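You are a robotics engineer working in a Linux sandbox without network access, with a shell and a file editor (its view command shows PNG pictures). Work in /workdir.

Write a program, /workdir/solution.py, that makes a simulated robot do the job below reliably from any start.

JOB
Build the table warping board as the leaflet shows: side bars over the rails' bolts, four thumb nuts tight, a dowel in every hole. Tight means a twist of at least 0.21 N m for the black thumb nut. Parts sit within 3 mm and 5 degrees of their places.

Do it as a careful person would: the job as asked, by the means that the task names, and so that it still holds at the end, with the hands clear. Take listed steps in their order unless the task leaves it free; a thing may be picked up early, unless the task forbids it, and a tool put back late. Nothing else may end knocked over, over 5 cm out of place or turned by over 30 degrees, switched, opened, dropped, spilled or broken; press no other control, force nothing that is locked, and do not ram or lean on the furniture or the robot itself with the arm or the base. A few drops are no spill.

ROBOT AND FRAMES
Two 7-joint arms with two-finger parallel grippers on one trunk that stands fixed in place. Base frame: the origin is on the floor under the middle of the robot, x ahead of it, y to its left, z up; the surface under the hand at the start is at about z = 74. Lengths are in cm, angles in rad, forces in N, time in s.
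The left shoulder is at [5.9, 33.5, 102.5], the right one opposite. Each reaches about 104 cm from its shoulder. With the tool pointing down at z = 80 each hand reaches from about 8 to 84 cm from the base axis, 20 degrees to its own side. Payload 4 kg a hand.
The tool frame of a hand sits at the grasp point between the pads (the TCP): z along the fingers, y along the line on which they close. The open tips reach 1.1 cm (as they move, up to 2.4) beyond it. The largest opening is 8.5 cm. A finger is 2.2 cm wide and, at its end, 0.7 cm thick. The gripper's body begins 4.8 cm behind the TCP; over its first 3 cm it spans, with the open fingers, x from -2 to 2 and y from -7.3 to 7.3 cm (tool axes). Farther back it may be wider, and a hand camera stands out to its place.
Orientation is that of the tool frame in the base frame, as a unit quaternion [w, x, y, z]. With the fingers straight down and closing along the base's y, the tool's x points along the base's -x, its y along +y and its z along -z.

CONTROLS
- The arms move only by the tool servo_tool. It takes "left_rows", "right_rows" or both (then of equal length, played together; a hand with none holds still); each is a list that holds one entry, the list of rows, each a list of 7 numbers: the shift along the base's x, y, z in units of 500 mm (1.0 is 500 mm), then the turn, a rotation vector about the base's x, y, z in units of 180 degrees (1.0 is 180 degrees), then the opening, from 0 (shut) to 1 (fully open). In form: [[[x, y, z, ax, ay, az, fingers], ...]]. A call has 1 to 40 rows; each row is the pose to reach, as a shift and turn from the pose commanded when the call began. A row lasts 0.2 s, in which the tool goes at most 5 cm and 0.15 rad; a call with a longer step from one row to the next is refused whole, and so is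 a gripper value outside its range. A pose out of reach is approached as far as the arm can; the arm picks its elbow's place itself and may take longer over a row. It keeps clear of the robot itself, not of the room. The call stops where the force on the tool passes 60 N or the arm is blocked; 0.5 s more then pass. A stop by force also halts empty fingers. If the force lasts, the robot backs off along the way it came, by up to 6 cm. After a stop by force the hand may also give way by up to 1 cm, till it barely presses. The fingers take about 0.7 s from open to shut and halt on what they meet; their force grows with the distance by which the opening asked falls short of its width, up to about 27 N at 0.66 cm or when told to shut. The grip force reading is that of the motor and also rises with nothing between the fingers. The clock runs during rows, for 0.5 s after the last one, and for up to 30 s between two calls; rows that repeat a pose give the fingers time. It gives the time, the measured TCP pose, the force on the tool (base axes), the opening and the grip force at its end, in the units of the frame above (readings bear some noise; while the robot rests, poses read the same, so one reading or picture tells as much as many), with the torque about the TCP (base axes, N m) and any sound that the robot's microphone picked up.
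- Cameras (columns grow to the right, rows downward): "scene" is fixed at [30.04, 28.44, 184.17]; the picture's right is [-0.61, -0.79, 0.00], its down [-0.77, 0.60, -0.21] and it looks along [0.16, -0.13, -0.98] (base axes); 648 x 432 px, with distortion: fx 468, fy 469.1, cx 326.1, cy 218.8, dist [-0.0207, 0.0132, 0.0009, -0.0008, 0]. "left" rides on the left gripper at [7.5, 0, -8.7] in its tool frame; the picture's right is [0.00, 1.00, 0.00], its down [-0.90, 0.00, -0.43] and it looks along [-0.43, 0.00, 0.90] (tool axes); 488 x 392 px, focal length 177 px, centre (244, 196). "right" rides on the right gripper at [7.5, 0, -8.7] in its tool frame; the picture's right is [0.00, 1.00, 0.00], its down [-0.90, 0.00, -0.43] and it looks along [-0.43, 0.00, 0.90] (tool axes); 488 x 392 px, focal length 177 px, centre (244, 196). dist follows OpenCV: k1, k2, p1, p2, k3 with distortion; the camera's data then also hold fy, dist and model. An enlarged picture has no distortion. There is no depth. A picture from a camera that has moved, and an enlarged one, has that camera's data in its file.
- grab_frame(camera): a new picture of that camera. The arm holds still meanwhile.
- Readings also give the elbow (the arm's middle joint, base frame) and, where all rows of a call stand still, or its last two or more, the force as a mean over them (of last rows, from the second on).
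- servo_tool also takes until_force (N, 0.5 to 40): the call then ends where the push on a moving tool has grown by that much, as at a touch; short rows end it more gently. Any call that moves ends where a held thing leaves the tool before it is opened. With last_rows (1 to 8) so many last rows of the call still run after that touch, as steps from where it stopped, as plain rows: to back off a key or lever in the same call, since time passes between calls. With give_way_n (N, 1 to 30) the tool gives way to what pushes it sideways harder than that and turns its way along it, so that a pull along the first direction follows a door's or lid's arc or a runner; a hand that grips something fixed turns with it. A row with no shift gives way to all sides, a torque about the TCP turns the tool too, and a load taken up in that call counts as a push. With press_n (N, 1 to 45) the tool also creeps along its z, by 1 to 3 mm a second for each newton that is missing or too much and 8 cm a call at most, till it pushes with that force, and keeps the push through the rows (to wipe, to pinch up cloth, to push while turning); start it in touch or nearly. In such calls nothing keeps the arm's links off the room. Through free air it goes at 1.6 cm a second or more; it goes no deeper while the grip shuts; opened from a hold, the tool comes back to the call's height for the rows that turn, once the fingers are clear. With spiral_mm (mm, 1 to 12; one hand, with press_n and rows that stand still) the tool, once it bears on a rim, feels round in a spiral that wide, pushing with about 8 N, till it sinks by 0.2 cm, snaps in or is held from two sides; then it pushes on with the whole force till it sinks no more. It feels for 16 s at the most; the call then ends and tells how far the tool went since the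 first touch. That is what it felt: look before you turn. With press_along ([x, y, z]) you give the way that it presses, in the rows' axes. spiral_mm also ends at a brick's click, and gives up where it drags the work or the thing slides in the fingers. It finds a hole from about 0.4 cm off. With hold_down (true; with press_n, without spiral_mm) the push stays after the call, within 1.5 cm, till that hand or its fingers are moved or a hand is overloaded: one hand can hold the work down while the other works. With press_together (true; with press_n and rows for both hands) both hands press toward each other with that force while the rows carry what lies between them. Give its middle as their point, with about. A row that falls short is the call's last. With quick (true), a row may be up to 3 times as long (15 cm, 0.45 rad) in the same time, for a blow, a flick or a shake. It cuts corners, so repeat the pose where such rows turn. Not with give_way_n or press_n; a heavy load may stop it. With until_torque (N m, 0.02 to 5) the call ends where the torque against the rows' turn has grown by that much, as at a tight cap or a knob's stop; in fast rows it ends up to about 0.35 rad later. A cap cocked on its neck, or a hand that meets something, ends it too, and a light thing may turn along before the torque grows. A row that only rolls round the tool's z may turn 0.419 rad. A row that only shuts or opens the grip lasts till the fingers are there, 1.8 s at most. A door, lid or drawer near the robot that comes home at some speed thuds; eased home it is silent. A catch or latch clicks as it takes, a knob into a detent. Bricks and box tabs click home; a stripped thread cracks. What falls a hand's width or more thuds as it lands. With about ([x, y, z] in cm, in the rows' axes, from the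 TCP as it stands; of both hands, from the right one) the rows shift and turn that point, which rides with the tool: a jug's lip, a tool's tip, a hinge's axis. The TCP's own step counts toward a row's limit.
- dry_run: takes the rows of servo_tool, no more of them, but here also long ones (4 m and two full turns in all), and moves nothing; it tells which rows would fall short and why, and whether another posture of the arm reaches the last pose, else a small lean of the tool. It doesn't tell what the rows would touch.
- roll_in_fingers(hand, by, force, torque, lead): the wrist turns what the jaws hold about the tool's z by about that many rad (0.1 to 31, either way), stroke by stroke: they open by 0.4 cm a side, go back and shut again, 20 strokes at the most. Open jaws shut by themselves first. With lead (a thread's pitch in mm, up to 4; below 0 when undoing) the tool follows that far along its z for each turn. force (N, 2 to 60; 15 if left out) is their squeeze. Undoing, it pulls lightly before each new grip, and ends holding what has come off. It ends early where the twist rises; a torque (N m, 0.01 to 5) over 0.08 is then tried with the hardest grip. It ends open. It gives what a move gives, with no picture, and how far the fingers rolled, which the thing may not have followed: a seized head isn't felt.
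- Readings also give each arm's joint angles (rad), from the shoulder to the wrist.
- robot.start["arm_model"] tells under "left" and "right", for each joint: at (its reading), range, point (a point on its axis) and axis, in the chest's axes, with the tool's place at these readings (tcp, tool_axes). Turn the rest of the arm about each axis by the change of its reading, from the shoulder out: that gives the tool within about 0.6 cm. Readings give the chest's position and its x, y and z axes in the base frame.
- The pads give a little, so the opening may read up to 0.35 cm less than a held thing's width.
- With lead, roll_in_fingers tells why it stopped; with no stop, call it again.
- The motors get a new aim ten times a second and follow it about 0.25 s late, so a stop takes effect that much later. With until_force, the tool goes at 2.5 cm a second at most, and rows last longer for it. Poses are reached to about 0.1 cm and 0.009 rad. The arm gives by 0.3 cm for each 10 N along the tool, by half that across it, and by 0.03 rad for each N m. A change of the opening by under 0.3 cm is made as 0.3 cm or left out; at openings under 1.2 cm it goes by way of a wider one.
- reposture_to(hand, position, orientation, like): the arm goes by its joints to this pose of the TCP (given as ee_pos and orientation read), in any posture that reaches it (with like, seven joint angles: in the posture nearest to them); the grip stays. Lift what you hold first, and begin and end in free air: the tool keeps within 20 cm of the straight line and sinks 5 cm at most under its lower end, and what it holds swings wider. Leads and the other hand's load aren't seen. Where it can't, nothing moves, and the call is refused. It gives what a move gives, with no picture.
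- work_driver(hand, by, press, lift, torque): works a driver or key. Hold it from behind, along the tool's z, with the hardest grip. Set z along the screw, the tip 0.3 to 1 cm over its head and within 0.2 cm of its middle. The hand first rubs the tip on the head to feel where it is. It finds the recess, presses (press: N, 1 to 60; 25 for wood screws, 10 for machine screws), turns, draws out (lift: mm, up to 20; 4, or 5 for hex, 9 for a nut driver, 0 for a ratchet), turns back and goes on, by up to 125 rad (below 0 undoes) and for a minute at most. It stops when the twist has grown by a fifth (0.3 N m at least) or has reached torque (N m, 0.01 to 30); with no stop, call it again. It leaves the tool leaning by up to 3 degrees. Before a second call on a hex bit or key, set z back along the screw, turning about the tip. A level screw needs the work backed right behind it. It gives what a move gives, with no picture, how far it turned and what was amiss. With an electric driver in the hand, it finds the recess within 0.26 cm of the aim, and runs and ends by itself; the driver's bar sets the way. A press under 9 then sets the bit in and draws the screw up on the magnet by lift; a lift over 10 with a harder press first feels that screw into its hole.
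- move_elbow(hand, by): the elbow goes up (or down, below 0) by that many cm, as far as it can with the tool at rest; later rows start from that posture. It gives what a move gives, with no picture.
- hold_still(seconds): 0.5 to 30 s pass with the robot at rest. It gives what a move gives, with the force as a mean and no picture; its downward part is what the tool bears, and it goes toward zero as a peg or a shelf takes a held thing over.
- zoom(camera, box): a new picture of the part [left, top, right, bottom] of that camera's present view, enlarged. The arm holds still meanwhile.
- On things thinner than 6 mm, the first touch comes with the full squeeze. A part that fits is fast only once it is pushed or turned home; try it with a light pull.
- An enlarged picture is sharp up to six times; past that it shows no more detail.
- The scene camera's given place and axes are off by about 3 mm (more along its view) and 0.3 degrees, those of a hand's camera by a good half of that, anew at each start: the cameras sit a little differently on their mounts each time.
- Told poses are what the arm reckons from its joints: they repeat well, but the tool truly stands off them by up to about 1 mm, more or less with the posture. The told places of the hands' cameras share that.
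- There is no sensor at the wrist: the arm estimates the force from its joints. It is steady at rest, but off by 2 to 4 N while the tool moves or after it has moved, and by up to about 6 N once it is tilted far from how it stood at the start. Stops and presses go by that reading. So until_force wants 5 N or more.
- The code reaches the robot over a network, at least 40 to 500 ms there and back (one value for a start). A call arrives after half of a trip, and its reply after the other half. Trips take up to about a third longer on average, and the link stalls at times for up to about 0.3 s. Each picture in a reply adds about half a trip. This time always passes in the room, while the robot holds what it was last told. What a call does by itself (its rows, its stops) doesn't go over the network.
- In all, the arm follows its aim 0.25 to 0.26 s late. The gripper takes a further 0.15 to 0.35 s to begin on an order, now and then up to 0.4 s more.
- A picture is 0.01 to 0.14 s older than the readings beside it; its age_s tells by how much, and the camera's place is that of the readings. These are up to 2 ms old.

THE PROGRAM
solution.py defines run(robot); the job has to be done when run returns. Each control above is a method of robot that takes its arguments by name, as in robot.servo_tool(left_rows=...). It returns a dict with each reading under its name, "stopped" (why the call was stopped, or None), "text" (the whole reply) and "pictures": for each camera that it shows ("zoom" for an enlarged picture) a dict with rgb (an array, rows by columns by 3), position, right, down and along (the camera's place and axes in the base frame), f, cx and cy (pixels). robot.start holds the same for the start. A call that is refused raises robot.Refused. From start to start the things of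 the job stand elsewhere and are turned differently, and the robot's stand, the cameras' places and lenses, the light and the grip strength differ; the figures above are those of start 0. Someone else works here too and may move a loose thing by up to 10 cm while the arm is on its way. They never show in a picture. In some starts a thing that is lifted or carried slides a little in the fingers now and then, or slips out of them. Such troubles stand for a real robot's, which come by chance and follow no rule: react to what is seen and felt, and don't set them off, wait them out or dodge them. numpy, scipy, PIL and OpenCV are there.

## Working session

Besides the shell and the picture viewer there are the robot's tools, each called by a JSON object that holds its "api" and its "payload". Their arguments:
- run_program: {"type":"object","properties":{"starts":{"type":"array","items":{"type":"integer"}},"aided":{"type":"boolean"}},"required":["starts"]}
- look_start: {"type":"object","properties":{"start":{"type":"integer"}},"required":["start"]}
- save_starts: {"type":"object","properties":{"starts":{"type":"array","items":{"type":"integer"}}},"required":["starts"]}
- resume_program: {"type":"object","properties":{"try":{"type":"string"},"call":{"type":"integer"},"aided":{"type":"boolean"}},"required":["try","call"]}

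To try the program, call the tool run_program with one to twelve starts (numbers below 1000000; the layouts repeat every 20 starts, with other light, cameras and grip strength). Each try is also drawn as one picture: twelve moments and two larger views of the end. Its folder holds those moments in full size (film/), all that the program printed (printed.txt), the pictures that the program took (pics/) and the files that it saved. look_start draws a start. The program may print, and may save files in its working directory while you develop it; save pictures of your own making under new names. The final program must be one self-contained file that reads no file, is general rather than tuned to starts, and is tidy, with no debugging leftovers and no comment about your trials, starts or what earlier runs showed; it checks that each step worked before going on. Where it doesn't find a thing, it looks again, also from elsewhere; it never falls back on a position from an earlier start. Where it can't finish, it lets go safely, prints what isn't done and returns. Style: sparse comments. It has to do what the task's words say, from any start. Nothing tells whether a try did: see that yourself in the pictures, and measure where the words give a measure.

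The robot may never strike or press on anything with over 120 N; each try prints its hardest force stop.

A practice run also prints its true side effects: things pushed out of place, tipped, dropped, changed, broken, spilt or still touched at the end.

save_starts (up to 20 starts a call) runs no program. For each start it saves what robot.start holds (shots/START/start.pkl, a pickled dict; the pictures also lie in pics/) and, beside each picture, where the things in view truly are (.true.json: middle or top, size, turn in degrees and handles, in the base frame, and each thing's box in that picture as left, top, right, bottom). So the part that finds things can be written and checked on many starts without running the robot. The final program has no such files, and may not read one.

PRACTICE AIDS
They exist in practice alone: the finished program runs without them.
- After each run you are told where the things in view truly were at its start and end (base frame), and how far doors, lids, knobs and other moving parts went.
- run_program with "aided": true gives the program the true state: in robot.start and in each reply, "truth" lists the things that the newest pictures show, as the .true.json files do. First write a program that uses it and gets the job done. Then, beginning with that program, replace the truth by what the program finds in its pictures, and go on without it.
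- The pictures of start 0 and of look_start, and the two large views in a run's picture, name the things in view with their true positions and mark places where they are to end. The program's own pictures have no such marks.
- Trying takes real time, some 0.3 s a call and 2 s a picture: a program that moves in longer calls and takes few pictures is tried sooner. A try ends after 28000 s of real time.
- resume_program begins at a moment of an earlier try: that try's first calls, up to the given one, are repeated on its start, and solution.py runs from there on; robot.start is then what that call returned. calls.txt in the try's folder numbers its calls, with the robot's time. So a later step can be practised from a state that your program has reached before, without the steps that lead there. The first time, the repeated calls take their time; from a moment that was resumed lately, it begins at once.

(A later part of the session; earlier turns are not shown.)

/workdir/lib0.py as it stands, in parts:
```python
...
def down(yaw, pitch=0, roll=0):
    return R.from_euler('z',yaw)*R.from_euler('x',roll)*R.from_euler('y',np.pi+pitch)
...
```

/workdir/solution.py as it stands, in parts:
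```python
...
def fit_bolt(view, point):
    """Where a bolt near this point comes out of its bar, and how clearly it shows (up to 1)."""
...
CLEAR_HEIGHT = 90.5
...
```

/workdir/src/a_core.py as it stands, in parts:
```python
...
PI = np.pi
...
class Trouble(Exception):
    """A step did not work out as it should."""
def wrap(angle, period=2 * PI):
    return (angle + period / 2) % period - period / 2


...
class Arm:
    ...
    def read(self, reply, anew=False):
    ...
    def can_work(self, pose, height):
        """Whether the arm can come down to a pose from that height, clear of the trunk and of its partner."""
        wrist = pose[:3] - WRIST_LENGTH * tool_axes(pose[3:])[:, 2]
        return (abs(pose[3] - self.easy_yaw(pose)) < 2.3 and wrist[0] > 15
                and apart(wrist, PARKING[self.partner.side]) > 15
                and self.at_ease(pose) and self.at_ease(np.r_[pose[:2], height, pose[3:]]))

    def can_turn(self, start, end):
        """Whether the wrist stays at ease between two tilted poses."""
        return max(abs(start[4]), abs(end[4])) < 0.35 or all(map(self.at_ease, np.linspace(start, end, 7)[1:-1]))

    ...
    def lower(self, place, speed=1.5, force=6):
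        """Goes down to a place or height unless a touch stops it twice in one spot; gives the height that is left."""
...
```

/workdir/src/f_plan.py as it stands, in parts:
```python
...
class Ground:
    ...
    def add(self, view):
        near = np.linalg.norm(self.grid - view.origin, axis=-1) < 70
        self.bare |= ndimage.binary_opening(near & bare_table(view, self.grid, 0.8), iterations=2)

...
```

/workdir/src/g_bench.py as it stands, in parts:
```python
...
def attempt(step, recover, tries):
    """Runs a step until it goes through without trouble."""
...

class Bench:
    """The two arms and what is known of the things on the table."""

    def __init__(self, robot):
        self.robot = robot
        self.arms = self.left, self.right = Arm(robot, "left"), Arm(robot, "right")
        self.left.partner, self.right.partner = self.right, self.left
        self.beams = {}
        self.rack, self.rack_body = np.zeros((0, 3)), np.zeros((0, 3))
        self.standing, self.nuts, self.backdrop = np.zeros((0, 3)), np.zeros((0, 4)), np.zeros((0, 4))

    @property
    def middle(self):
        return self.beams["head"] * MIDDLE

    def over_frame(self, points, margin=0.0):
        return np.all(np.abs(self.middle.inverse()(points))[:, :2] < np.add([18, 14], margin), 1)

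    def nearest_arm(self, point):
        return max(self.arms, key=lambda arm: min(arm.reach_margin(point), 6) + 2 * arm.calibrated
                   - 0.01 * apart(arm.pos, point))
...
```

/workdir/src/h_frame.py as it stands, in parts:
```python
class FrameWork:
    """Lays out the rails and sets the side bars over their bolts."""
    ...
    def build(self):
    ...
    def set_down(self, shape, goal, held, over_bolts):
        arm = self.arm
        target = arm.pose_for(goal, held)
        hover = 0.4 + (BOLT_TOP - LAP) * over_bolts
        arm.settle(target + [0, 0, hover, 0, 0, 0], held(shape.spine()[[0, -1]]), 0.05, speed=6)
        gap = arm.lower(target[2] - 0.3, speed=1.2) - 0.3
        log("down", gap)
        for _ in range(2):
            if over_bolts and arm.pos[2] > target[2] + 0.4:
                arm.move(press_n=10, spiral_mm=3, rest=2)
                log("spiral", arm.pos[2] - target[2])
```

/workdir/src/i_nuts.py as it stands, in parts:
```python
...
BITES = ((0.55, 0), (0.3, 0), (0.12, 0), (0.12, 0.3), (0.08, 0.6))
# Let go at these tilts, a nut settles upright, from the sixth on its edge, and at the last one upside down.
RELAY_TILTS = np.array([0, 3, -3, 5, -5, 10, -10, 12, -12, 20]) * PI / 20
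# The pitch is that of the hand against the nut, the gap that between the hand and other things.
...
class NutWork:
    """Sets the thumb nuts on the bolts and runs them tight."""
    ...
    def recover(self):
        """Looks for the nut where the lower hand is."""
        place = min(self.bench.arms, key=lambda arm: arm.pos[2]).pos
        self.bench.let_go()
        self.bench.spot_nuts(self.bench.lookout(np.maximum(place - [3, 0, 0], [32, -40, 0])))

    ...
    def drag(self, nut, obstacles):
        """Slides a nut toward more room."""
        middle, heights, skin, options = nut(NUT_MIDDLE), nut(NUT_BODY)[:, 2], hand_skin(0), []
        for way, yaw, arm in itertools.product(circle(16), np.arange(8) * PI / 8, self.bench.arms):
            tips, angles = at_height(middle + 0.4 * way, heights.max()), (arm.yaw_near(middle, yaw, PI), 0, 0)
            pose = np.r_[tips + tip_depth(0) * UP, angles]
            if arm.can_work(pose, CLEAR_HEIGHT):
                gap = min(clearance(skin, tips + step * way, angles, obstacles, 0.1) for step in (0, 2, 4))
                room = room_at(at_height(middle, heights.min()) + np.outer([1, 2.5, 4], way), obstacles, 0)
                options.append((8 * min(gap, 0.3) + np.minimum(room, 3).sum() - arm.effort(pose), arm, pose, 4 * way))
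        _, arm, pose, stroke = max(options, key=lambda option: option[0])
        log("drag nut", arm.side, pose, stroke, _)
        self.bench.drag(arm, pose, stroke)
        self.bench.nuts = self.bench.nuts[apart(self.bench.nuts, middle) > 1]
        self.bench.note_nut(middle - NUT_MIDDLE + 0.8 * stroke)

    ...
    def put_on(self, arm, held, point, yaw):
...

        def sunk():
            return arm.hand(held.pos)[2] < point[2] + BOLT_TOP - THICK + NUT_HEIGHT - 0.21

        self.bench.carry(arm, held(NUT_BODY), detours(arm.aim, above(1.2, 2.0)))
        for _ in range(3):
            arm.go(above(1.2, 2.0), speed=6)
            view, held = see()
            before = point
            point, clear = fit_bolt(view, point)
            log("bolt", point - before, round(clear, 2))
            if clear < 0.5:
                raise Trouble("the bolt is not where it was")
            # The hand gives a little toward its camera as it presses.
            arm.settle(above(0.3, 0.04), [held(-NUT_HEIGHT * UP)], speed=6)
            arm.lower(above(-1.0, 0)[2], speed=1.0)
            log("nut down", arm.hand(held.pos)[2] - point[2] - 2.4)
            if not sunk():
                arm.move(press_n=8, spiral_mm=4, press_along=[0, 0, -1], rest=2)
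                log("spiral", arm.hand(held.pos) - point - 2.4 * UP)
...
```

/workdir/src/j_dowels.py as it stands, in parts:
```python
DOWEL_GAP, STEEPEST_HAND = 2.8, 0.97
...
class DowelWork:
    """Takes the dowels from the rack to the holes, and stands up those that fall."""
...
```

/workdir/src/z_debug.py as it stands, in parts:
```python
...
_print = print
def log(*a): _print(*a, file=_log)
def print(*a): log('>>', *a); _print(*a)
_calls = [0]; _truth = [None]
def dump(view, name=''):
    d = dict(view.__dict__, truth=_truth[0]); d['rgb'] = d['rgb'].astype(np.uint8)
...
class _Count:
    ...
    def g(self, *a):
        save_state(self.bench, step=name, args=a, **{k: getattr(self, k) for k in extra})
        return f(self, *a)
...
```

```bash
cd /workdir && cat src/j_dowels.py src/k_run.py
```

```text
DOWEL_GAP, STEEPEST_HAND = 2.8, 0.97
HOLE_TO_TOP = (DOWEL_LENGTH - HOLE_DEPTH) * UP
HOLES = [(name, k) for name in ("head", "foot", "left", "right") for k in range(len(SHAPES[name].holes))]


def holding_upright(held, foot, yaw):
    """The tool pose that stands a dowel, given by its ends in the tool's frame, on a point."""
    axis = normalised(held[1] - held[0])
    angles = yaw, np.arcsin(axis[0]), np.arctan2(axis[1], -axis[2])
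    return np.r_[foot - tool_axes(angles) @ held[0], angles]


def tips_of(pose):
    return pose[:3] + tip_depth(2 * DOWEL_RADIUS) * tool_axes(pose[3:])[:, 2]


def hole_near(view, point):
    """The place of an open hole near a point, and the share of its rim that shows."""
    return fit_circle(view, np.log(np.maximum(wood_light(blurred(view.rgb, 1.0)), 0) + 6), point, HOLE_RADIUS, 1.5)


def stands_at(views, top):
    """Whether the pictures show an upright dowel with its top at this point."""
    ends, shown = fit_dowel(views, upright(top), 0.15, 0.02)
    log("stands", ends[1] - top, ends[0] - upright(top)[0], shown)
    return shown[0] > 0.6 and shown[2] > 0.35 and np.linalg.norm(ends[1] - top) < 0.6


class DowelWork:
    """Takes the dowels from the rack to the holes, and stands up those that fall."""

    def __init__(self, bench):
        self.bench, self.beams = bench, bench.beams
        self.filled, self.hole = set(), HOLES[0]
        self.missed, self.tried = np.zeros((0, 3)), []
        self.skins = {opening: hand_skin(opening) for opening in (DOWEL_GAP, 1.9, 0)}

    def fill_all(self):
        self.bench.follow_frame()
        for self.hole in HOLES:
            attempt(self.fill, self.recover, 12)
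        attempt(self.check, self.recover, 12)

    def hole_point(self, hole):
        return self.beams[hole[0]](SHAPES[hole[0]].holes[hole[1]])

    def note(self, filled):
        self.filled = filled
        tops = [self.hole_point(hole) + HOLE_TO_TOP for hole in filled]
        self.bench.standing = np.reshape(tops, (-1, 3))

    def fill(self):
        if self.hole not in self.filled:
            point = self.hole_point(self.hole)
            arm, held, yaw = self.take(point)
            point = self.insert(arm, held, point, yaw)
            if not stands_at([arm.look([point, point + HOLE_TO_TOP], 2.0)], point + HOLE_TO_TOP):
                raise Trouble("the dowel does not stand in its hole")
            self.note(self.filled | {self.hole})

    def check(self):
        """Looks over all the holes; one that has lost its dowel is filled on the next try."""
        self.fill()
        for name in SHAPES:
            points = {hole: self.hole_point(hole) for hole in HOLES if hole[0] == name}
            views = self.bench.around(np.mean(list(points.values()), 0) + 4 * UP, 20, 11)
            for hole, point in points.items():
                if not stands_at(views, point + HOLE_TO_TOP) and max(hole_near(view, point)[1] for view in views) > 0.8:
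                    self.hole = hole
                    self.note(self.filled - {hole})
                    raise Trouble("a hole has lost its dowel")

    def recover(self):
        """Takes stock of the frame and the rack, and stands up a dowel that is in neither."""
        bench = self.bench
        place = min(bench.arms, key=lambda arm: arm.pos[2]).pos
        bench.let_go()
        bench.follow_frame()
        self.note(self.filled)
        point = self.hole_point(self.hole)
        if self.hole not in self.filled and stands_at(bench.around(point + 4 * UP, 20, 8), point + HOLE_TO_TOP):
            self.note(self.filled | {self.hole})
        bench.scan_rack(bench.rack_body.mean(0))
        bench.rack = self.worth_trying(bench.rack)
        if len(self.filled) + len(bench.rack) < len(HOLES):
            centre = at_height(bench.middle.pos, TABLE + DOWEL_LENGTH)
            views = bench.around(centre, 19, 14)
            tops = self.worth_trying(spot_standing_dowels(views, centre, 14))
            tops = [top for top in tops[bench.over_frame(tops, -4.5)] if stands_at(views, top)]
            bench.rack = np.vstack([bench.rack, *tops])
        if len(self.filled) + len(bench.rack) < len(HOLES):
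            if (ends := self.find_fallen(place)) is not None:
                self.stand_up(ends)
            elif not len(bench.rack):
                bench.find_rack()

    def worth_trying(self, tops):
        return tops[np.sum(cdist(tops, self.missed) < 0.7, 1) < 2]

    def standing_pose(self, arm, held, foot, other=None):
        """A pose clear of all else with the dowel upright on a point, to go with another pose; or None."""
        if abs(holding_upright(held, foot, 0)[4]) > STEEPEST_HAND:
            return None
        obstacles = self.bench.obstacles()
        obstacles = obstacles[apart(obstacles, foot) > 1.5]
        for turn in sorted(np.linspace(-2.2, 2.2, 23), key=abs):
            pose = holding_upright(held, foot, arm.easy_yaw(foot) + turn)
            if (arm.can_work(pose, pose[2] + 6) and (other is None or arm.can_turn(other, pose))
                    and clearance(self.skins[DOWEL_GAP], tips_of(pose), pose[3:], obstacles) > 0.4 + abs(pose[4])):
                return pose
        return None

    def take(self, point):
        """Draws the nearest standing dowel that can be brought to a hole; gives arm, hold and a yaw for the hole."""
        bench = self.bench
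        for pitch, arm in itertools.product((0, 0.15, -0.15, 0.3, -0.3, 0.45, 0.6), bench.arms[::-1]):
            held = upright(GRASP_DEPTH * UP, DOWEL_LENGTH) @ tool_axes((0, pitch, 0)) + 0.9 * UP
            end = self.standing_pose(arm, held, point - HOLE_DEPTH * UP)
            for top in bench.rack[np.argsort(apart(bench.rack, point))] if end is not None else ():
                start = self.standing_pose(arm, held, top - DOWEL_LENGTH * UP, end)
                if start is not None:
                    log("DOWEL", arm.side, top, np.degrees(start[3:5]), np.degrees(end[3]))
                    return arm, self.draw(arm, top, start), end[3]
        raise Trouble("no dowel can be brought to a hole")

    def draw(self, arm, top, grasp):
        bench = self.bench
        arm.go(grasp + [0, 0, 5.5, 0, 0, 0], CLEAR_HEIGHT, opening=DOWEL_GAP)
        views = [arm.look(upright(top), 2.5)]
        ends, shown = fit_dowel(views, upright(top), (0.3, 0.3, 0.03), 0.05, pale=True)
        log("in rack", ends[1] - top, ends[0] - upright(top)[0], shown, dowel_scores(views, ends[None], 0.12, False)[0])
        if max(shown[0], dowel_scores(views, ends[None], 0.12, False)[0, 0]) < 0.3 or shown[2] < 0.5:
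            self.missed = np.vstack([self.missed, top])
            raise Trouble("the dowel has moved")
        grasp[:2] += (ends[1] - top)[:2]
        arm.go(grasp + [0, 0, 3.6, 0, 0, 0], speed=8)
        if arm.lower(grasp[2], speed=2.5, force=8) > 0.4:
            raise Trouble("something is in the way at a dowel")
        held = self.grip(arm, upright(ends[1], DOWEL_LENGTH))
        bench.rack = bench.rack[apart(bench.rack, top) > 1.5]
        arm.rise(HOLE_DEPTH + 1.0, speed=5)
        return held

    def grip(self, arm, ends):
        arm.grip(0)
        arm.check_hold(2 * DOWEL_RADIUS, "dowel")
        return arm.hand.inverse()(ends) * [1, 0, 1]

    def see(self, arm, held):
        """Where the dowel now sits in the fingers."""
        views = [arm.look(arm.hand(held), 2.5)]
        ends, shown = fit_dowel(views, arm.hand(held), (0.12, 0.05, 0.6), (0.005, 0.06), arm.axes[:, 1])
        log("in hand", *(arm.hand.inverse()(ends) - held), shown)
        if shown[0] < 0.45:
            raise Trouble("the dowel cannot be made out in the fingers")
        return arm.hand.inverse()(ends)

    def carry(self, arm, held, end):
        self.bench.carry(arm, np.linspace(*held, 8) + [[[0.5, 0, 0]], [[-0.5, 0, 0]]], detours(arm.aim, end))

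    def insert(self, arm, held, point, yaw):
        """Carries the dowel to a hole and pushes it home; gives the place of the hole."""
        def above(gap, aside=0.0):
            return holding_upright(held, point + gap * UP + aside, yaw)

        inward = normalised(self.bench.middle(THICK * UP) - point)
        for count in range(4):
            # The dowel shows best against the bare table inside the frame.
            poses = [above(0, distance * inward) for distance in (7, 5, 3, 0)]
            self.carry(arm, held, max(poses, key=arm.at_ease))
            held = self.see(arm, held)
            self.carry(arm, held, above(1.5, unit(yaw)))
            arm.go(above(1.5, unit(yaw)), speed=8)
            seen, share = hole_near(arm.look(point, 3.0), point)
            log("hole", seen - point, share)
            if share < 0.4:
                raise Trouble("the hole is not where it was")
            point = seen
            arm.settle(above(0.4), [held[0]], 0.05, speed=8)
            home = above(-HOLE_DEPTH)[2]
            arm.lower(home - 0.8, speed=2.0)
            log("dowel down", arm.pos[2] - home)
            if arm.pos[2] > home + 1.0 and count:
                arm.move(press_n=8, spiral_mm=4, press_along=[0, 0, -1], rest=2)
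                log("spiral", arm.pos[2] - home)
            if arm.pos[2] < home + 1.0:
                arm.lower(home - 0.8, speed=1.5, force=12)
                log("pushed", arm.pos[2] - home)
                arm.grip(DOWEL_GAP)
                arm.rise(5.5)
                return point
            arm.rise(1.5, speed=4)
        raise Trouble("the dowel does not go into its hole")

    def find_fallen(self, near):
        """The ends of a dowel that lies or leans somewhere, or None."""
        for place in (near, *(LOOKOUTS[np.argsort(apart(LOOKOUTS, near))] + [6, 0])):
            centre = at_height(place, TABLE + 1)
            for guess in spot_fallen_dowels(self.bench.around(centre, 29, 19), centre, 19)[:2]:
                ends = self.examine(guess, 0.4)[0]
                if ends is not None:
                    return ends
        return None

    def examine(self, guess, shift):
        """The ends of a fallen dowel from close by (None if it is not there), and all that is around it."""
        views = self.bench.around(guess.mean(0), 16.5, 9)
        ends, shown = fit_dowel(views, guess, shift, 0.05, pale=True)
        log("fallen", *ends, shown)
        grid = plane_grid(at_height(ends.mean(0), TABLE + BOARD), 8.5, 0.4)
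        raised = ~np.any([bare_table(view, grid, 1.5) for view in views], 0)
        raised &= apart(grid[:, :, None], np.linspace(*ends, 30)).min(-1) > DOWEL_RADIUS + 0.3
        around = np.vstack([self.bench.obstacles(), cylinders(grid[raised], 0.2)])
        return ends if shown.prod() > 0.35 and abs(ends[1, 2] - ends[0, 2]) < 10.5 else None, around

    def grasps(self, ends, around):
        """Ways to take a dowel that lies or leans, best first: arm, opening, pose and its ends in the hand."""
        options = []
        for far, near in (ends, ends[::-1]):
            axis = normalised(near - far)
            yaw = np.arctan2(axis[1], axis[0])
            under = np.cross(unit(yaw + PI / 2), axis)
            for pitch, offset, depth, opening in itertools.product(
                    (0.9, 0.78, 0.65, 0.5, 0.3, 0), (1.3, 2.3, 4.5, 7), (0.9, 0.48), (DOWEL_GAP, 1.9)):
                axes = tool_axes((yaw, pitch, 0))
                tips = near - offset * axis + depth * under + 1.1 * axes[:, 0]
                if tips[2] - 1.1 * axes[2, 0] < TABLE - 0.1 or -offset * axis @ axes[:, 2] > 4.5:
                    continue
                gap = min(clearance(self.skins[opening], tips, (yaw, pitch, 0), around, -0.1),
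                          clearance(self.skins[0], tips, (yaw, pitch, 0), self.bench.dowels()))
                for arm in self.bench.arms if gap > 0.1 else ():
                    pose = np.r_[tips - tip_depth(2 * DOWEL_RADIUS) * axes[:, 2], arm.yaw_near(tips, yaw), pitch, 0]
                    if arm.can_work(pose, CLEAR_HEIGHT):
                        worth = (4 * min(gap, 0.5) + depth + 0.5 * opening - 0.1 * offset - abs(pitch - 0.75)
                                 - 5 * arm.effort(pose) - 2 * sum(np.abs(pose - bad).max() < 0.6 for bad in self.tried))
                        options.append((worth, arm, opening, pose, (np.array([far, near]) - pose[:3]) @ axes))
        return [option[1:] for option in sorted(options, key=lambda option: -option[0])]

    def to_stand(self, options):
        """The first of these grasps with which the dowel can be stood inside the frame, and that pose; or None."""
        places = self.bench.middle([[0, 0, 0], [5, 0, 0], [-5, 0, 0], [0, 3, 0], [0, -3, 0]])
        places = places[cdist(places[:, :2], self.bench.dowels()[:, :2]).min(1, initial=9) > 4]
        for option, place in itertools.product(options, places):
            arm, _, start, held = option
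            pose = self.standing_pose(arm, held, at_height(place, TABLE), start)
            if pose is not None:
                return option, pose
        return None

    def to_lie(self, options):
        """A grasp and a pose that lay the dowel inside the frame so that it can be stood up from there; or None."""
        obstacles = self.bench.obstacles()
        for along, turn in itertools.product((0, -5, 5), (0, 0.5, -0.5, 1.0, -1.0, PI / 2)):
            ends = self.bench.middle([along, 0, DOWEL_RADIUS] + np.outer([-0.5, 0.5], DOWEL_LENGTH * unit(turn)))
            if self.to_stand(self.grasps(ends, obstacles)):
                for option, (far, near) in itertools.product(options, (ends, ends[::-1])):
                    arm, opening, start, held = option
                    axis = held[1] - held[0]
                    angles = arm.yaw_near(near, np.arctan2(*(near - far)[1::-1])), np.arctan2(-axis[2], -axis[0]), 0
                    pose = np.r_[far - tool_axes(angles) @ held[0], angles]
                    if (abs(angles[1]) < STEEPEST_HAND and arm.can_work(pose, CLEAR_HEIGHT) and arm.can_turn(start, pose)
                            and clearance(self.skins[opening], tips_of(pose), angles, obstacles) > 0.5):
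                        return option, pose
        return None

    def stand_up(self, ends):
        """Stands a fallen dowel on the table inside the frame; it is first moved where that takes more room."""
        for _ in range(8):
            ends, around = self.examine(ends, 0.8)
            if ends is None:
                raise Trouble("the fallen dowel has moved")
            options = self.grasps(ends, around)
            standing = self.to_stand(options)
            plan = standing or options and self.to_lie(options)
            if not plan:
                ends = self.drag(ends, around)
                continue
            option, pose = plan
            log("to stand" if standing else "to lie", option[0].side, *option[1:3], pose)
            arm, held = option[0], self.pick_up(*option)
            self.carry(arm, held, pose)
            arm.go(pose + [0, 0, 1.2, 0, 0, 0], speed=5)
            arm.lower(pose[2] - 0.8, speed=1.0)
            log("set down", arm.pos[2] - pose[2])
            ends = arm.hand(held)
            arm.grip(DOWEL_GAP + 0.6 * bool(standing))
            arm.rise(5, speed=5)
            if standing:
                self.bench.rack = np.vstack([self.bench.rack, at_height(ends[0], TABLE + DOWEL_LENGTH)])
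                return
        raise Trouble("the fallen dowel cannot be got at")

    def pick_up(self, arm, opening, pose, held):
        self.tried.append(pose)
        ends = Pose(pose[:3], tool_axes(pose[3:]))(held)
        arm.go(pose + [0, 0, 2.5, 0, 0, 0], CLEAR_HEIGHT, opening=opening, speed=12)
        found, shown = fit_dowel([arm.look(ends, 2.0)], ends, (0.1, 0.3, 0.1), (0.03, 0.005), arm.axes[:, 1], True)
        log("lies", *(found - ends), shown)
        if shown[0] < 0.35:
            raise Trouble("the fallen dowel has moved")
        pose = pose + np.r_[(found - ends)[1] @ arm.axes[:, 1] * arm.axes[:, 1], 0, 0, 0]
        arm.go(pose + [0, 0, 1.5, 0, 0, 0], speed=5)
        left = arm.lower(pose[2] - 0.1, speed=1.2)
        log("at fallen", left)
        if left > 0.55:
            raise Trouble("something is in the way at the fallen dowel")
        held = self.grip(arm, ends)
        arm.rise(1.5, speed=4)
        return held

    def drag(self, ends, around):
        """Rolls or slides a dowel toward more room; gives its new ends."""
        axis = normalised((ends[1] - ends[0]) * [1, 1, 0])
        side, spine, options = np.cross(UP, axis), np.linspace(*ends, 12), []
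        moves = [(sign * side, lead, 2 * (1.0 - lead), 0.5) for sign in (-1, 1) for lead in (0, 0.35, 0.7)]
        moves += [(sign * axis, 0, stroke, 1.0) for sign in (-1, 1) for stroke in (4, 8, 12)]
        for (way, lead, stroke, share), spot, flip, arm in itertools.product(moves, (6, 3, 8), (-1, 1), self.bench.arms):
            tips = spine[spot] + lead * way + DOWEL_RADIUS * UP
            angles = arm.yaw_near(tips, np.arctan2(*(flip * side)[1::-1])), 0, 0
            pose = np.r_[tips + tip_depth(0) * UP, angles]
            room = room_at(spine + share * stroke * way, around, 0.3)
            if room.min() > 0.35 and arm.can_work(pose, CLEAR_HEIGHT) and all(
                    clearance(self.skins[0], tips + k * stroke * way, angles, around) > 0.05 for k in (0, 0.5, 1)):
                worth = min(np.sort(room)[-3], 2.6) - 0.02 * stroke - 0.01 * abs(spot - 6) - 0.3 * arm.effort(pose)
                options.append((worth, arm, pose, stroke * way, share))
        if not options:
            raise Trouble("the fallen dowel cannot be got at")
        _, arm, pose, stroke, share = max(options, key=lambda option: option[0])
        log("drag", arm.side, pose, stroke)
        self.bench.drag(arm, pose, stroke)
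        return ends + share * stroke


def run(robot):
    bench = Bench(robot)
    steps = (("the frame", FrameWork(bench).build), ("the thumb nuts", NutWork(bench).fit_all),
             ("the dowels", DowelWork(bench).fill_all))
    for index, (_, step) in enumerate(steps):
        try:
            step()
        except (Trouble, robot.Refused) as trouble:
            print(f"Not done: {', '.join(name for name, _ in steps[index:])} ({trouble}).")
            break
    for step in (bench.let_go, bench.left.park, bench.right.park):
        try:
            step()
        except (Trouble, robot.Refused) as trouble:
            print(f"Not done: clearing the hands away ({trouble}).")
```

```bash
cd /workdir && cp -r src bak/src_039 && awk 'length>120 && $0 !~ /^ *log\(/ {print FILENAME": "FNR": "length": "$0}' src/[a-y]_*.py; grep -n "log(" src/[a-y]_*.py | grep -v "^[^:]*:[0-9]*: *log(" ; cat mk lg ev
```

```text
src/a_core.py: 297: 122:         return [b for a, b in zip((self.aim, start, end), (start, end, target)) if np.abs(b - a).max() > 1e-6] or [target]
src/a_core.py: 349: 122:             raise Trouble(f"the {self.side} hand did not get where it should ({self.reply['stopped'] or 'out of reach'})")
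src/f_plan.py: 98: 121:         spans = [np.linspace(a, b, int((b - a) / step) + 2) for a, b, step in ((x0, x1, 1), (y0, y1, 1), (low, high, 2))]
src/i_nuts.py: 111: 121:         for pitch, spin, opening in itertools.product(np.arange(-20, 20) * PI / 20, np.arange(24) * PI / 12, self.skins):
src/i_nuts.py: 122: 124:                 worth = 4 * min(gap, 0.5) + depth - shift + 0.2 * opening - 1.5 * abs(wrap(pitch, PI / 2)) - abs(axes[2, 1])
src/j_dowels.py: 263: 121:                     if (abs(angles[1]) < STEEPEST_HAND and arm.can_work(pose, CLEAR_HEIGHT) and arm.can_turn(start, pose)
src/j_dowels.py: 319: 121:         for (way, lead, stroke, share), spot, flip, arm in itertools.product(moves, (6, 3, 8), (-1, 1), self.bench.arms):
src/a_image.py:8:    return np.log(rgb.mean(-1) + 6)
src/a_image.py:12:    return np.log((rgb[..., 0] + 4) / (rgb[..., 1] + 4))
src/a_image.py:17:    return np.log((rgb[..., 1] + 4) ** 2 / ((rgb[..., 0] + 4) * (rgb[..., 2] + 4)))
src/d_nuts.py:32:        grey = (np.abs(body[..., 2]) < 0.8) & (np.abs(body[..., 1] - 0.2) < 1.4) & (body[..., 0] < np.log(170) / 0.25)
src/e_dowels.py:17:    return tint(rgb).astype(np.float32), np.dstack([np.log(rgb @ [0.4, 0.2, 0.4] + 6), hue]).astype(np.float32)
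src/j_dowels.py:21:    return fit_circle(view, np.log(np.maximum(wood_light(blurred(view.rgb, 1.0)), 0) + 6), point, HOLE_RADIUS, 1.5)
#!/bin/bash
# ./mk RUN.START CALL [patch.py] : debug build that goes on from a saved state
cd /workdir
( [ -n "$3" ] && cat $3; python3 tmp/mkstate.py $1 $2; cat tmp/res.py ) > tmp/_res.py
./build.sh d tmp/_res.py
#!/bin/bash
# ./lg RUN [pattern]  : log without arm readings
f=/workdir/runs/$1/log.txt
grep -v '^  ' $f | cut -c1-${W:-200}
#!/bin/bash
# event summary
W=${W:-120} ./lg $1 | grep -E 'FORCED|TROUBLE|^to stand|^to lie|^drag|^set down|>>|unwound|spiral|frame False|follow 0|^plan.*\] *$' | cut -c1-${C:-62} | sed 's/TROUBLE /!/; s/FORCED DROP/DROP/' | uniq -c | sed 's/^ *1 //; s/^ *//' | tr '\n' ';'; echo
```

```bash
cd /workdir && python3 - <<'EOF'
import re
def sub(f, a, b):
    s = open(f).read()
    assert s.count(a) == 1, (f, a, s.count(a))
    open(f, 'w').write(s.replace(a, b))

sub('src/a_core.py', """        return [b for a, b in zip((self.aim, start, end), (start, end, target)) if np.abs(b - a).max() > 1e-6] or [target]
""", """        legs = zip((self.aim, start, end), (start, end, target))
        return [b for a, b in legs if np.abs(b - a).max() > 1e-6] or [target]
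""")
sub('src/a_core.py', """            raise Trouble(f"the {self.side} hand did not get where it should ({self.reply['stopped'] or 'out of reach'})")
""", """            raise Trouble(f"the {self.side} hand fell short ({self.reply['stopped'] or 'out of reach'})")
""")
sub('src/f_plan.py', """        spans = [np.linspace(a, b, int((b - a) / step) + 2) for a, b, step in ((x0, x1, 1), (y0, y1, 1), (low, high, 2))]
""", """        spans = [np.linspace(a, b, int((b - a) / step) + 2)
                 for a, b, step in ((x0, x1, 1), (y0, y1, 1), (low, high, 2))]
""")
sub('src/i_nuts.py', """        for pitch, spin, opening in itertools.product(np.arange(-20, 20) * PI / 20, np.arange(24) * PI / 12, self.skins):
""", """        pitches, spins = np.arange(-20, 20) * PI / 20, np.arange(24) * PI / 12
        for pitch, spin, opening in itertools.product(pitches, spins, self.skins):
""")
sub('src/i_nuts.py', """                worth = 4 * min(gap, 0.5) + depth - shift + 0.2 * opening - 1.5 * abs(wrap(pitch, PI / 2)) - abs(axes[2, 1])
""", """                worth = (4 * min(gap, 0.5) + depth - shift + 0.2 * opening
                         - 1.5 * abs(wrap(pitch, PI / 2)) - abs(axes[2, 1]))
""")
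sub('src/j_dowels.py', """                    if (abs(angles[1]) < STEEPEST_HAND and arm.can_work(pose, CLEAR_HEIGHT) and arm.can_turn(start, pose)
                            and clearance""", """                    if (abs(angles[1]) < STEEPEST_HAND and arm.can_work(pose, CLEAR_HEIGHT)
                            and arm.can_turn(start, pose)
                            and clearance""")
sub('src/j_dowels.py', """        for (way, lead, stroke, share), spot, flip, arm in itertools.product(moves, (6, 3, 8), (-1, 1), self.bench.arms):
            tips""", """        for move, spot, flip, arm in itertools.product(moves, (6, 3, 8), (-1, 1), self.bench.arms):
            way, lead, stroke, share = move
            tips""")
sub('src/h_frame.py', """        gap = arm.lower(target[2] - 0.3, speed=1.2) - 0.3
        log("down", gap)
""", """        arm.lower(target[2] - 0.3, speed=1.2)
        log("down", arm.pos[2] - target[2])
""")
sub('src/i_nuts.py', """            before = point
            point, clear = fit_bolt(view, point)
            log("bolt", point - before, round(clear, 2))
""", """            point, clear = fit_bolt(view, point)
            log("bolt", point, round(clear, 2))
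""")
sub('src/j_dowels.py', """        left = arm.lower(pose[2] - 0.1, speed=1.2)
        log("at fallen", left)
        if left > 0.55:
""", """        if arm.lower(pose[2] - 0.1, speed=1.2) > 0.55:
""")
sub('src/i_nuts.py', """        _, arm, pose, stroke = max(options, key=lambda option: option[0])
        log("drag nut", arm.side, pose, stroke, _)
""", """        if not options:
            raise Trouble("a thumb nut cannot be got at")
        _, arm, pose, stroke = max(options, key=lambda option: option[0])
        log("drag nut", arm.side, pose, stroke)
""")
sub('src/i_nuts.py', """# Let go at these tilts, a nut settles upright, from the sixth on its edge, and at the last one upside down.
""", """# A nut let go at the first five of these tilts settles upright, at the next four on its edge, at the last upside down.
""")
EOF
cat > build.sh <<'EOF'
#!/bin/bash
# ./build.sh            final program (log lines stripped);  ./build.sh debug [extra.py]
cd /workdir
if [ -n "$1" ]; then
  cat src/[a-y]_*.py src/z_debug.py $2 > solution.py
else
  cat src/[a-y]_*.py | grep -v '^ *log(' > solution.py
fi
python3 -c "import ast;ast.parse(open('solution.py').read())"
EOF
./build.sh && wc solution.py && awk 'length>120' solution.py; grep -n "[^.]log(" solution.py
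python3 - <<'EOF'
# poor man's pyflakes: unused names / locals, undefined names
import ast, builtins, collections
src = open('/workdir/solution.py').read()
tree = ast.parse(src)
loads = collections.Counter(n.id for n in ast.walk(tree) if isinstance(n, ast.Name) and isinstance(n.ctx, ast.Load))
attrs = collections.Counter(n.attr for n in ast.walk(tree) if isinstance(n, ast.Attribute) and isinstance(n.ctx, ast.Load))
top = set()
for n in tree.body:
    if isinstance(n, (ast.FunctionDef, ast.ClassDef)): top.add(n.name)
    elif isinstance(n, ast.Assign):
        top |= {m.id for t in n.targets for m in ast.walk(t) if isinstance(m, ast.Name)}
    elif isinstance(n, (ast.Import, ast.ImportFrom)):
        top |= {(a.asname or a.name) for a in n.names}
print('unused top', [t for t in top if not loads[t]])
for c in tree.body:
    if isinstance(c, ast.ClassDef):
        print(c.name, 'unused methods', [f.name for f in c.body if isinstance(f, ast.FunctionDef) and not f.name.startswith('__') and not attrs[f.name]])
print('unused attrs', {n.attr for n in ast.walk(tree) if isinstance(n, ast.Attribute) and isinstance(n.ctx, ast.Store) and not attrs[n.attr]})
def funcs(t):
    for n in t.body:
        if isinstance(n, ast.FunctionDef): yield n
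        elif isinstance(n, ast.ClassDef): yield from funcs(n)
for f in funcs(tree):
    st = {n.id for n in ast.walk(f) if isinstance(n, ast.Name) and isinstance(n.ctx, ast.Store)} | {a.arg for a in ast.walk(f) if isinstance(a, ast.arg)} | {g.name for g in ast.walk(f) if isinstance(g, ast.FunctionDef) and g is not f} | {h.name for h in ast.walk(f) if isinstance(h, ast.ExceptHandler) and h.name}
    ld = {n.id for n in ast.walk(f) if isinstance(n, ast.Name) and isinstance(n.ctx, ast.Load)}
    un = st - ld - {'_', 'self'}
    nd = ld - st - top - set(dir(builtins))
    if un or nd: print(f.name, 'unused', un, 'undefined', nd)
    # default args never overridden
EOF
```

```text
  2216  13235 110511 solution.py
unused top ['run']
Trouble unused methods []
Pose unused methods []
View unused methods []
Arm unused methods []
Shape unused methods []
Ground unused methods []
Bench unused methods []
FrameWork unused methods []
NutWork unused methods []
DowelWork unused methods []
unused attrs set()
attempt unused {'trouble'} undefined set()
```

```bash
cd /workdir && ls runs | tail -12 && ls runs/039_start103 | grep -v '^v[0-9]\|^state' && grep -n roll runs/039_start103/calls.txt | tail -5 | cut -c1-300; du -sh runs; df -h /workdir | tail -1; grep -n "attempt" src/*.py
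```

```text
035_start2
035_start5
036_start1
036_start13
036_start2
036_start5
037_start5
038_start5
039_start103
039_start107
039_start114
039_start119
calls.txt
film
film.png
log.txt
pics
printed.txt
solution.py
521:521 1498.1 s roll_in_fingers
524:524 1518.9 s roll_in_fingers
527:527 1539.6 s roll_in_fingers
530:530 1565.8 s roll_in_fingers
532:532 1582.0 s roll_in_fingers
12G	runs
/dev/vda        252G   13G   69G  16% /
src/g_bench.py:9:def attempt(step, recover, tries):
src/h_frame.py:18:        attempt(lambda: calibrate(self.arm, bench.locate("right"), CLEAR_HEIGHT), bench.let_go, 3)
src/h_frame.py:25:            if attempt(self.advance, bench.let_go, 8):
src/i_nuts.py:24:        attempt(lambda: calibrate(bench.right, bench.locate("right"), CLEAR_HEIGHT), bench.let_go, 3)
src/i_nuts.py:27:            attempt(lambda: self.fit(bolt), self.recover, 8)
src/j_dowels.py:43:            attempt(self.fill, self.recover, 12)
src/j_dowels.py:44:        attempt(self.check, self.recover, 12)
```

```bash
cd /workdir && python3 - <<'EOF'
def sub(f, a, b, n=1):
    s = open(f).read()
    assert s.count(a) == n, (f, a, s.count(a))
    open(f, 'w').write(s.replace(a, b))
sub('src/g_bench.py', '''def attempt(step, recover, tries):
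    """Runs a step until it goes through without trouble."""
    for count in range(tries):
        try:
            if count:
                recover()
            return step()
        except Trouble as trouble:
            log("TROUBLE", trouble)
            if count == tries - 1:
                raise


class Bench:''', 'class Bench:')
sub('src/g_bench.py', '''    @property
    def middle(self):''', '''    def attempt(self, step, recover, tries):
        """Runs a step until it goes through; a fit that has nothing to go by (ValueError) is a setback too."""
        for count in range(tries):
            try:
                if count:
                    recover()
                return step()
            except (Trouble, ValueError, self.robot.Refused) as setback:
                log("TROUBLE", setback, *([] if isinstance(setback, Trouble) else [__import__("traceback").format_exc()]))
                if count == tries - 1:
                    raise
                print(f"Trying again: {setback}.")

    @property
    def middle(self):''')
sub('src/h_frame.py', ' attempt(', ' bench.attempt(', 2)
sub('src/i_nuts.py', ' attempt(', ' bench.attempt(', 2)
sub('src/j_dowels.py', ' attempt(', ' self.bench.attempt(', 2)
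open('src/k_run.py', 'w').write('''

def run(robot):
    bench = Bench(robot)
    steps = (("the frame", FrameWork(bench).build), ("the thumb nuts", NutWork(bench).fit_all),
             ("the dowels", DowelWork(bench).fill_all))
    for index, (name, step) in enumerate(steps):
        try:
            step()
        except Exception as trouble:
            print(f"Not done: {', '.join(name for name, _ in steps[index:])} ({trouble}).")
            break
        print(f"Done: {name}.")
    for step in (bench.let_go, bench.left.park, bench.right.park):
        try:
            step()
        except (Trouble, robot.Refused) as trouble:
            print(f"Not done: clearing the hands away ({trouble}).")
''')
sub('src/z_debug.py', "def print(*a): log('>>', *a); _print(*a)", "def print(*a):\n    if not str(a[0]).startswith(('Trying', 'Done')): log('>>', *a); _print(*a)\n    if str(a[0]).startswith('Not done'): log(__import__('traceback').format_exc())")
EOF
./build.sh && awk 'length>120' solution.py; python3 -c "import solution" && rm -rf __pycache__; cp -r src bak/src_040; cp solution.py bak/solution_040.py
```

```text
(no output)
```

{"api": "run_program", "payload": {"starts": [220,224,227,231], "aided": false}}

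```text
start 220: the program ran to its end; ended at 1764 s after 677 calls; force stops 0; side effects: none; picture: runs/040_start220/film.png
truly, at the start (base frame, cm): head rail middle [59.4, 15.5, 75.7], turned -90.0 degrees; foot rail middle [48.0, 40.4, 76.3], turned -3.0 degrees; side bar middle [48.3, 47.4, 75.8], turned -93.0 degrees; side bar middle [48.7, 54.4, 75.8], turned -93.0 degrees; birch dowel middle [49.5, -10.7, 80.3], turned -90.0 degrees; birch dowel middle [49.5, -15.2, 80.3], turned -90.0 degrees; birch dowel middle [49.5, -19.7, 80.3], turned -90.0 degrees; birch dowel middle [49.5, -24.2, 80.3], turned -90.0 degrees; birch dowel middle [54.0, -10.7, 80.3], turned -90.0 degrees; birch dowel middle [54.0, -15.2, 80.3], turned -90.0 degrees; birch dowel middle [54.0, -19.7, 80.3], turned -90.0 degrees; birch dowel middle [54.0, -24.2, 80.3], turned -90.0 degrees; birch dowel middle [58.5, -10.7, 80.3], turned -90.0 degrees; birch dowel middle [58.5, -15.2, 80.3], turned -90.0 degrees; birch dowel middle [58.5, -19.7, 80.3], turned -90.0 degrees; birch dowel middle [58.5, -24.2, 80.3], turned -90.0 degrees
truly, at the end (base frame, cm): head rail middle [59.2, 15.1, 75.7], turned -91.0 degrees; foot rail middle [35.3, 15.4, 75.7], turned -91.0 degrees; side bar middle [47.0, -0.7, 75.2], turned -91.0 degrees; side bar middle [47.5, 31.3, 75.2], turned -91.0 degrees; birch dowel middle [59.3, 20.1, 80.1], turned -59.0 degrees; birch dowel middle [35.2, 7.4, 80.1], turned -58.0 degrees; birch dowel middle [54.1, 31.2, 80.1], turned -41.0 degrees; birch dowel middle [44.8, -0.7, 80.1], turned -61.0 degrees; birch dowel middle [59.3, 25.1, 80.1], turned -57.0 degrees; birch dowel middle [59.2, 15.1, 80.1], turned -64.0 degrees; birch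 dowel middle [45.3, 31.3, 80.1], turned -45.0 degrees; birch dowel middle [49.2, -0.7, 80.1], turned -64.0 degrees; birch dowel middle [40.4, -0.6, 80.1], turned -72.0 degrees; birch dowel middle [49.7, 31.2, 80.1], turned -51.0 degrees; birch dowel middle [40.9, 31.3, 80.1], turned -43.0 degrees; birch dowel middle [53.6, -0.8, 80.1], turned -66.0 degrees
Done: the frame.
Done: the thumb nuts.
Trying again: the dowel has moved.
Done: the dowels.

start 224: the program ran to its end; ended at 1953 s after 694 calls; force stops 0; side effects: none; picture: runs/040_start224/film.png
truly, at the start (base frame, cm): head rail middle [57.4, 14.1, 75.7], turned 79.0 degrees; foot rail middle [54.9, 41.4, 76.3], turned -1.0 degrees; side bar middle [55.1, 48.4, 75.8], turned -91.0 degrees; side bar middle [55.2, 55.4, 75.8], turned -91.0 degrees; birch dowel middle [49.5, -10.7, 80.3], turned -90.0 degrees; birch dowel middle [49.5, -15.2, 80.3], turned -90.0 degrees; birch dowel middle [49.5, -19.7, 80.3], turned -90.0 degrees; birch dowel middle [49.5, -24.2, 80.3], turned -90.0 degrees; birch dowel middle [54.0, -10.7, 80.3], turned -90.0 degrees; birch dowel middle [54.0, -15.2, 80.3], turned -90.0 degrees; birch dowel middle [54.0, -19.7, 80.3], turned -90.0 degrees; birch dowel middle [54.0, -24.2, 80.3], turned -90.0 degrees; birch dowel middle [58.5, -10.7, 80.3], turned -90.0 degrees; birch dowel middle [58.5, -15.2, 80.3], turned -90.0 degrees; birch dowel middle [58.5, -19.7, 80.3], turned -90.0 degrees; birch dowel middle [58.5, -24.2, 80.3], turned -90.0 degrees
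truly, at the end (base frame, cm): head rail middle [57.7, 13.6, 75.7], turned -90.0 degrees; foot rail middle [33.7, 13.4, 75.7], turned -90.0 degrees; side bar middle [45.7, -2.4, 75.2], turned -90.0 degrees; side bar middle [45.8, 29.5, 75.2], turned -90.0 degrees; birch dowel middle [57.7, 18.6, 80.1], turned -61.0 degrees; birch dowel middle [33.6, 5.4, 80.1], turned -59.0 degrees; birch dowel middle [43.6, 29.5, 80.1], turned -47.0 degrees; birch dowel middle [52.4, 29.5, 80.1], turned -42.0 degrees; birch dowel middle [57.7, 23.6, 80.1], turned -59.0 degrees; birch dowel middle [57.6, 13.6, 80.1], turned -66.0 degrees; birch dowel middle [48.0, 29.5, 80.1], turned -47.0 degrees; birch dowel middle [43.4, -2.5, 80.1], turned -62.0 degrees; birch dowel middle [52.3, -2.4, 80.1], turned -80.0 degrees; birch dowel middle [39.2, 29.5, 80.1], turned -46.0 degrees; birch dowel middle [39.1, -2.5, 80.1], turned -61.0 degrees; birch dowel middle [47.9, -2.5, 80.1], turned -64.0 degrees
Done: the frame.
Done: the thumb nuts.
Trying again: no dowel can be brought to a hole.
Done: the dowels.

start 227: the program ran to its end; ended at 5425 s after 3467 calls; force stops 0; side effects: none; picture: runs/040_start227/film.png
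truly, at the start (base frame, cm): head rail middle [52.0, 11.8, 75.7], turned -121.0 degrees; foot rail middle [45.2, 35.9, 76.3], turned -3.0 degrees; side bar middle [45.5, 42.9, 75.8], turned -93.0 degrees; side bar middle [45.2, 52.8, 75.8], turned 95.0 degrees; birch dowel middle [44.5, -15.7, 80.3], turned -90.0 degrees; birch dowel middle [44.5, -20.2, 80.3], turned -90.0 degrees; birch dowel middle [44.5, -24.7, 80.3], turned -90.0 degrees; birch dowel middle [44.5, -29.2, 80.3], turned -90.0 degrees; birch dowel middle [49.0, -15.7, 80.3], turned -90.0 degrees; birch dowel middle [49.0, -20.2, 80.3], turned -90.0 degrees; birch dowel middle [49.0, -24.7, 80.3], turned -90.0 degrees; birch dowel middle [49.0, -29.2, 80.3], turned -90.0 degrees; birch dowel middle [53.5, -15.7, 80.3], turned -90.0 degrees; birch dowel middle [53.5, -20.2, 80.3], turned -90.0 degrees; birch dowel middle [53.5, -24.7, 80.3], turned -90.0 degrees; birch dowel middle [53.5, -29.2, 80.3], turned -90.0 degrees
truly, at the end (base frame, cm): head rail middle [51.7, 10.3, 75.7], turned -91.0 degrees; foot rail middle [27.8, 10.6, 75.7], turned -91.0 degrees; side bar middle [39.5, -5.5, 75.2], turned -91.0 degrees; side bar middle [40.0, 26.4, 75.2], turned 89.0 degrees; birch dowel middle [51.7, 10.2, 80.1], turned -72.0 degrees; birch dowel middle [27.7, 2.6, 80.1], turned -50.0 degrees; birch dowel middle [37.8, 26.4, 80.1], turned -36.0 degrees; birch dowel middle [41.7, -5.5, 80.1], turned -58.0 degrees; birch dowel middle [51.8, 15.2, 80.1], turned -66.0 degrees; birch dowel middle [46.6, 26.4, 80.1], turned -48.0 degrees; birch dowel middle [33.4, 26.5, 80.1], turned -36.0 degrees; birch dowel middle [39.7, 10.4, 79.5], turned 53.0 degrees; birch dowel middle [51.8, 20.2,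 80.1], turned -60.0 degrees; birch dowel middle [42.2, 26.4, 80.1], turned -47.0 degrees; birch dowel middle [46.1, -5.6, 80.1], turned -65.0 degrees; birch dowel middle [37.3, -5.4, 80.1], turned -56.0 degrees
Done: the frame.
Done: the thumb nuts.
Trying again: the dowel does not stand in its hole.
Trying again: the dowel has moved.
Trying again: the dowel has moved.
Trying again: no dowel can be brought to a hole.
Trying again: the dowel is not in the fingers.
Trying again: the dowel is not in the fingers.
Trying again: the dowel is not in the fingers.
Trying again: the dowel is not in the fingers.
Trying again: no dowel can be brought to a hole.
Trying again: the dowel is not in the fingers.
Trying again: no dowel can be brought to a hole.
Trying again: the dowel is not in the fingers.
Trying again: the dowel is not in the fingers.
Trying again: the dowel is not in the fingers.
Not done: the dowels (the dowel is not in the fingers).

start 231: the program ran to its end; ended at 2271 s after 922 calls; force stops 0; side effects: none; picture: runs/040_start231/film.png
truly, at the start (base frame, cm): head rail middle [50.0, 16.6, 75.7], turned -91.0 degrees; foot rail middle [36.7, 46.0, 76.3], turned -8.0 degrees; side bar middle [37.7, 53.0, 75.8], turned -98.0 degrees; side bar middle [36.0, 60.8, 75.8], turned 81.0 degrees; birch dowel middle [39.5, -5.7, 80.3], turned -90.0 degrees; birch dowel middle [39.5, -10.2, 80.3], turned -90.0 degrees; birch dowel middle [39.5, -14.7, 80.3], turned -90.0 degrees; birch dowel middle [39.5, -19.2, 80.3], turned -90.0 degrees; birch dowel middle [44.0, -5.7, 80.3], turned -90.0 degrees; birch dowel middle [44.0, -10.2, 80.3], turned -90.0 degrees; birch dowel middle [44.0, -14.7, 80.3], turned -90.0 degrees; birch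 dowel middle [44.0, -19.2, 80.3], turned -90.0 degrees; birch dowel middle [48.5, -5.7, 80.3], turned -90.0 degrees; birch dowel middle [48.5, -10.2, 80.3], turned -90.0 degrees; birch dowel middle [48.5, -14.7, 80.3], turned -90.0 degrees; birch dowel middle [48.5, -19.2, 80.3], turned -90.0 degrees
truly, at the end (base frame, cm): head rail middle [45.6, 57.2, 75.7], turned -81.0 degrees; foot rail middle [22.0, 53.0, 75.7], turned -81.0 degrees; side bar middle [36.3, 39.3, 75.2], turned -80.0 degrees; side bar middle [31.2, 70.9, 75.2], turned 100.0 degrees; birch dowel middle [45.6, 57.2, 80.1], turned -47.0 degrees; birch dowel middle [23.2, 45.1, 80.1], turned -52.0 degrees; birch dowel middle [54.2, 22.8, 80.3], turned 2.0 degrees; birch dowel middle [58.8, 22.9, 80.3], turned -3.0 degrees; birch dowel middle [44.7, 62.1, 80.1], turned -47.0 degrees; birch dowel middle [49.9, 26.4, 80.3], turned 11.0 degrees; birch dowel middle [53.9, 27.5, 80.3], turned -2.0 degrees; birch dowel middle [58.9, 27.5, 80.3], turned 9.0 degrees; birch dowel middle [43.9, 67.0, 80.1], turned -46.0 degrees; birch dowel middle [48.5, 32.4, 80.5], turned 12.0 degrees; birch dowel middle [48.5, 38.1, 74.6], turned -87.0 degrees; birch dowel middle [58.9, 31.9, 80.3], turned 3.0 degrees
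Done: the frame.
Done: the thumb nuts.
Trying again: the dowel has moved.
Trying again: the dowel has moved.
Trying again: the dowel has moved.
Trying again: the dowel has moved.
Trying again: the hole is not where it was.
Trying again: the frame is not where it was.
Trying again: the frame is not where it was.
Trying again: the frame is not where it was.
Trying again: the frame is not where it was.
Trying again: the frame is not where it was.
Trying again: the frame is not where it was.
Not done: the dowels (the frame is not where it was).
```

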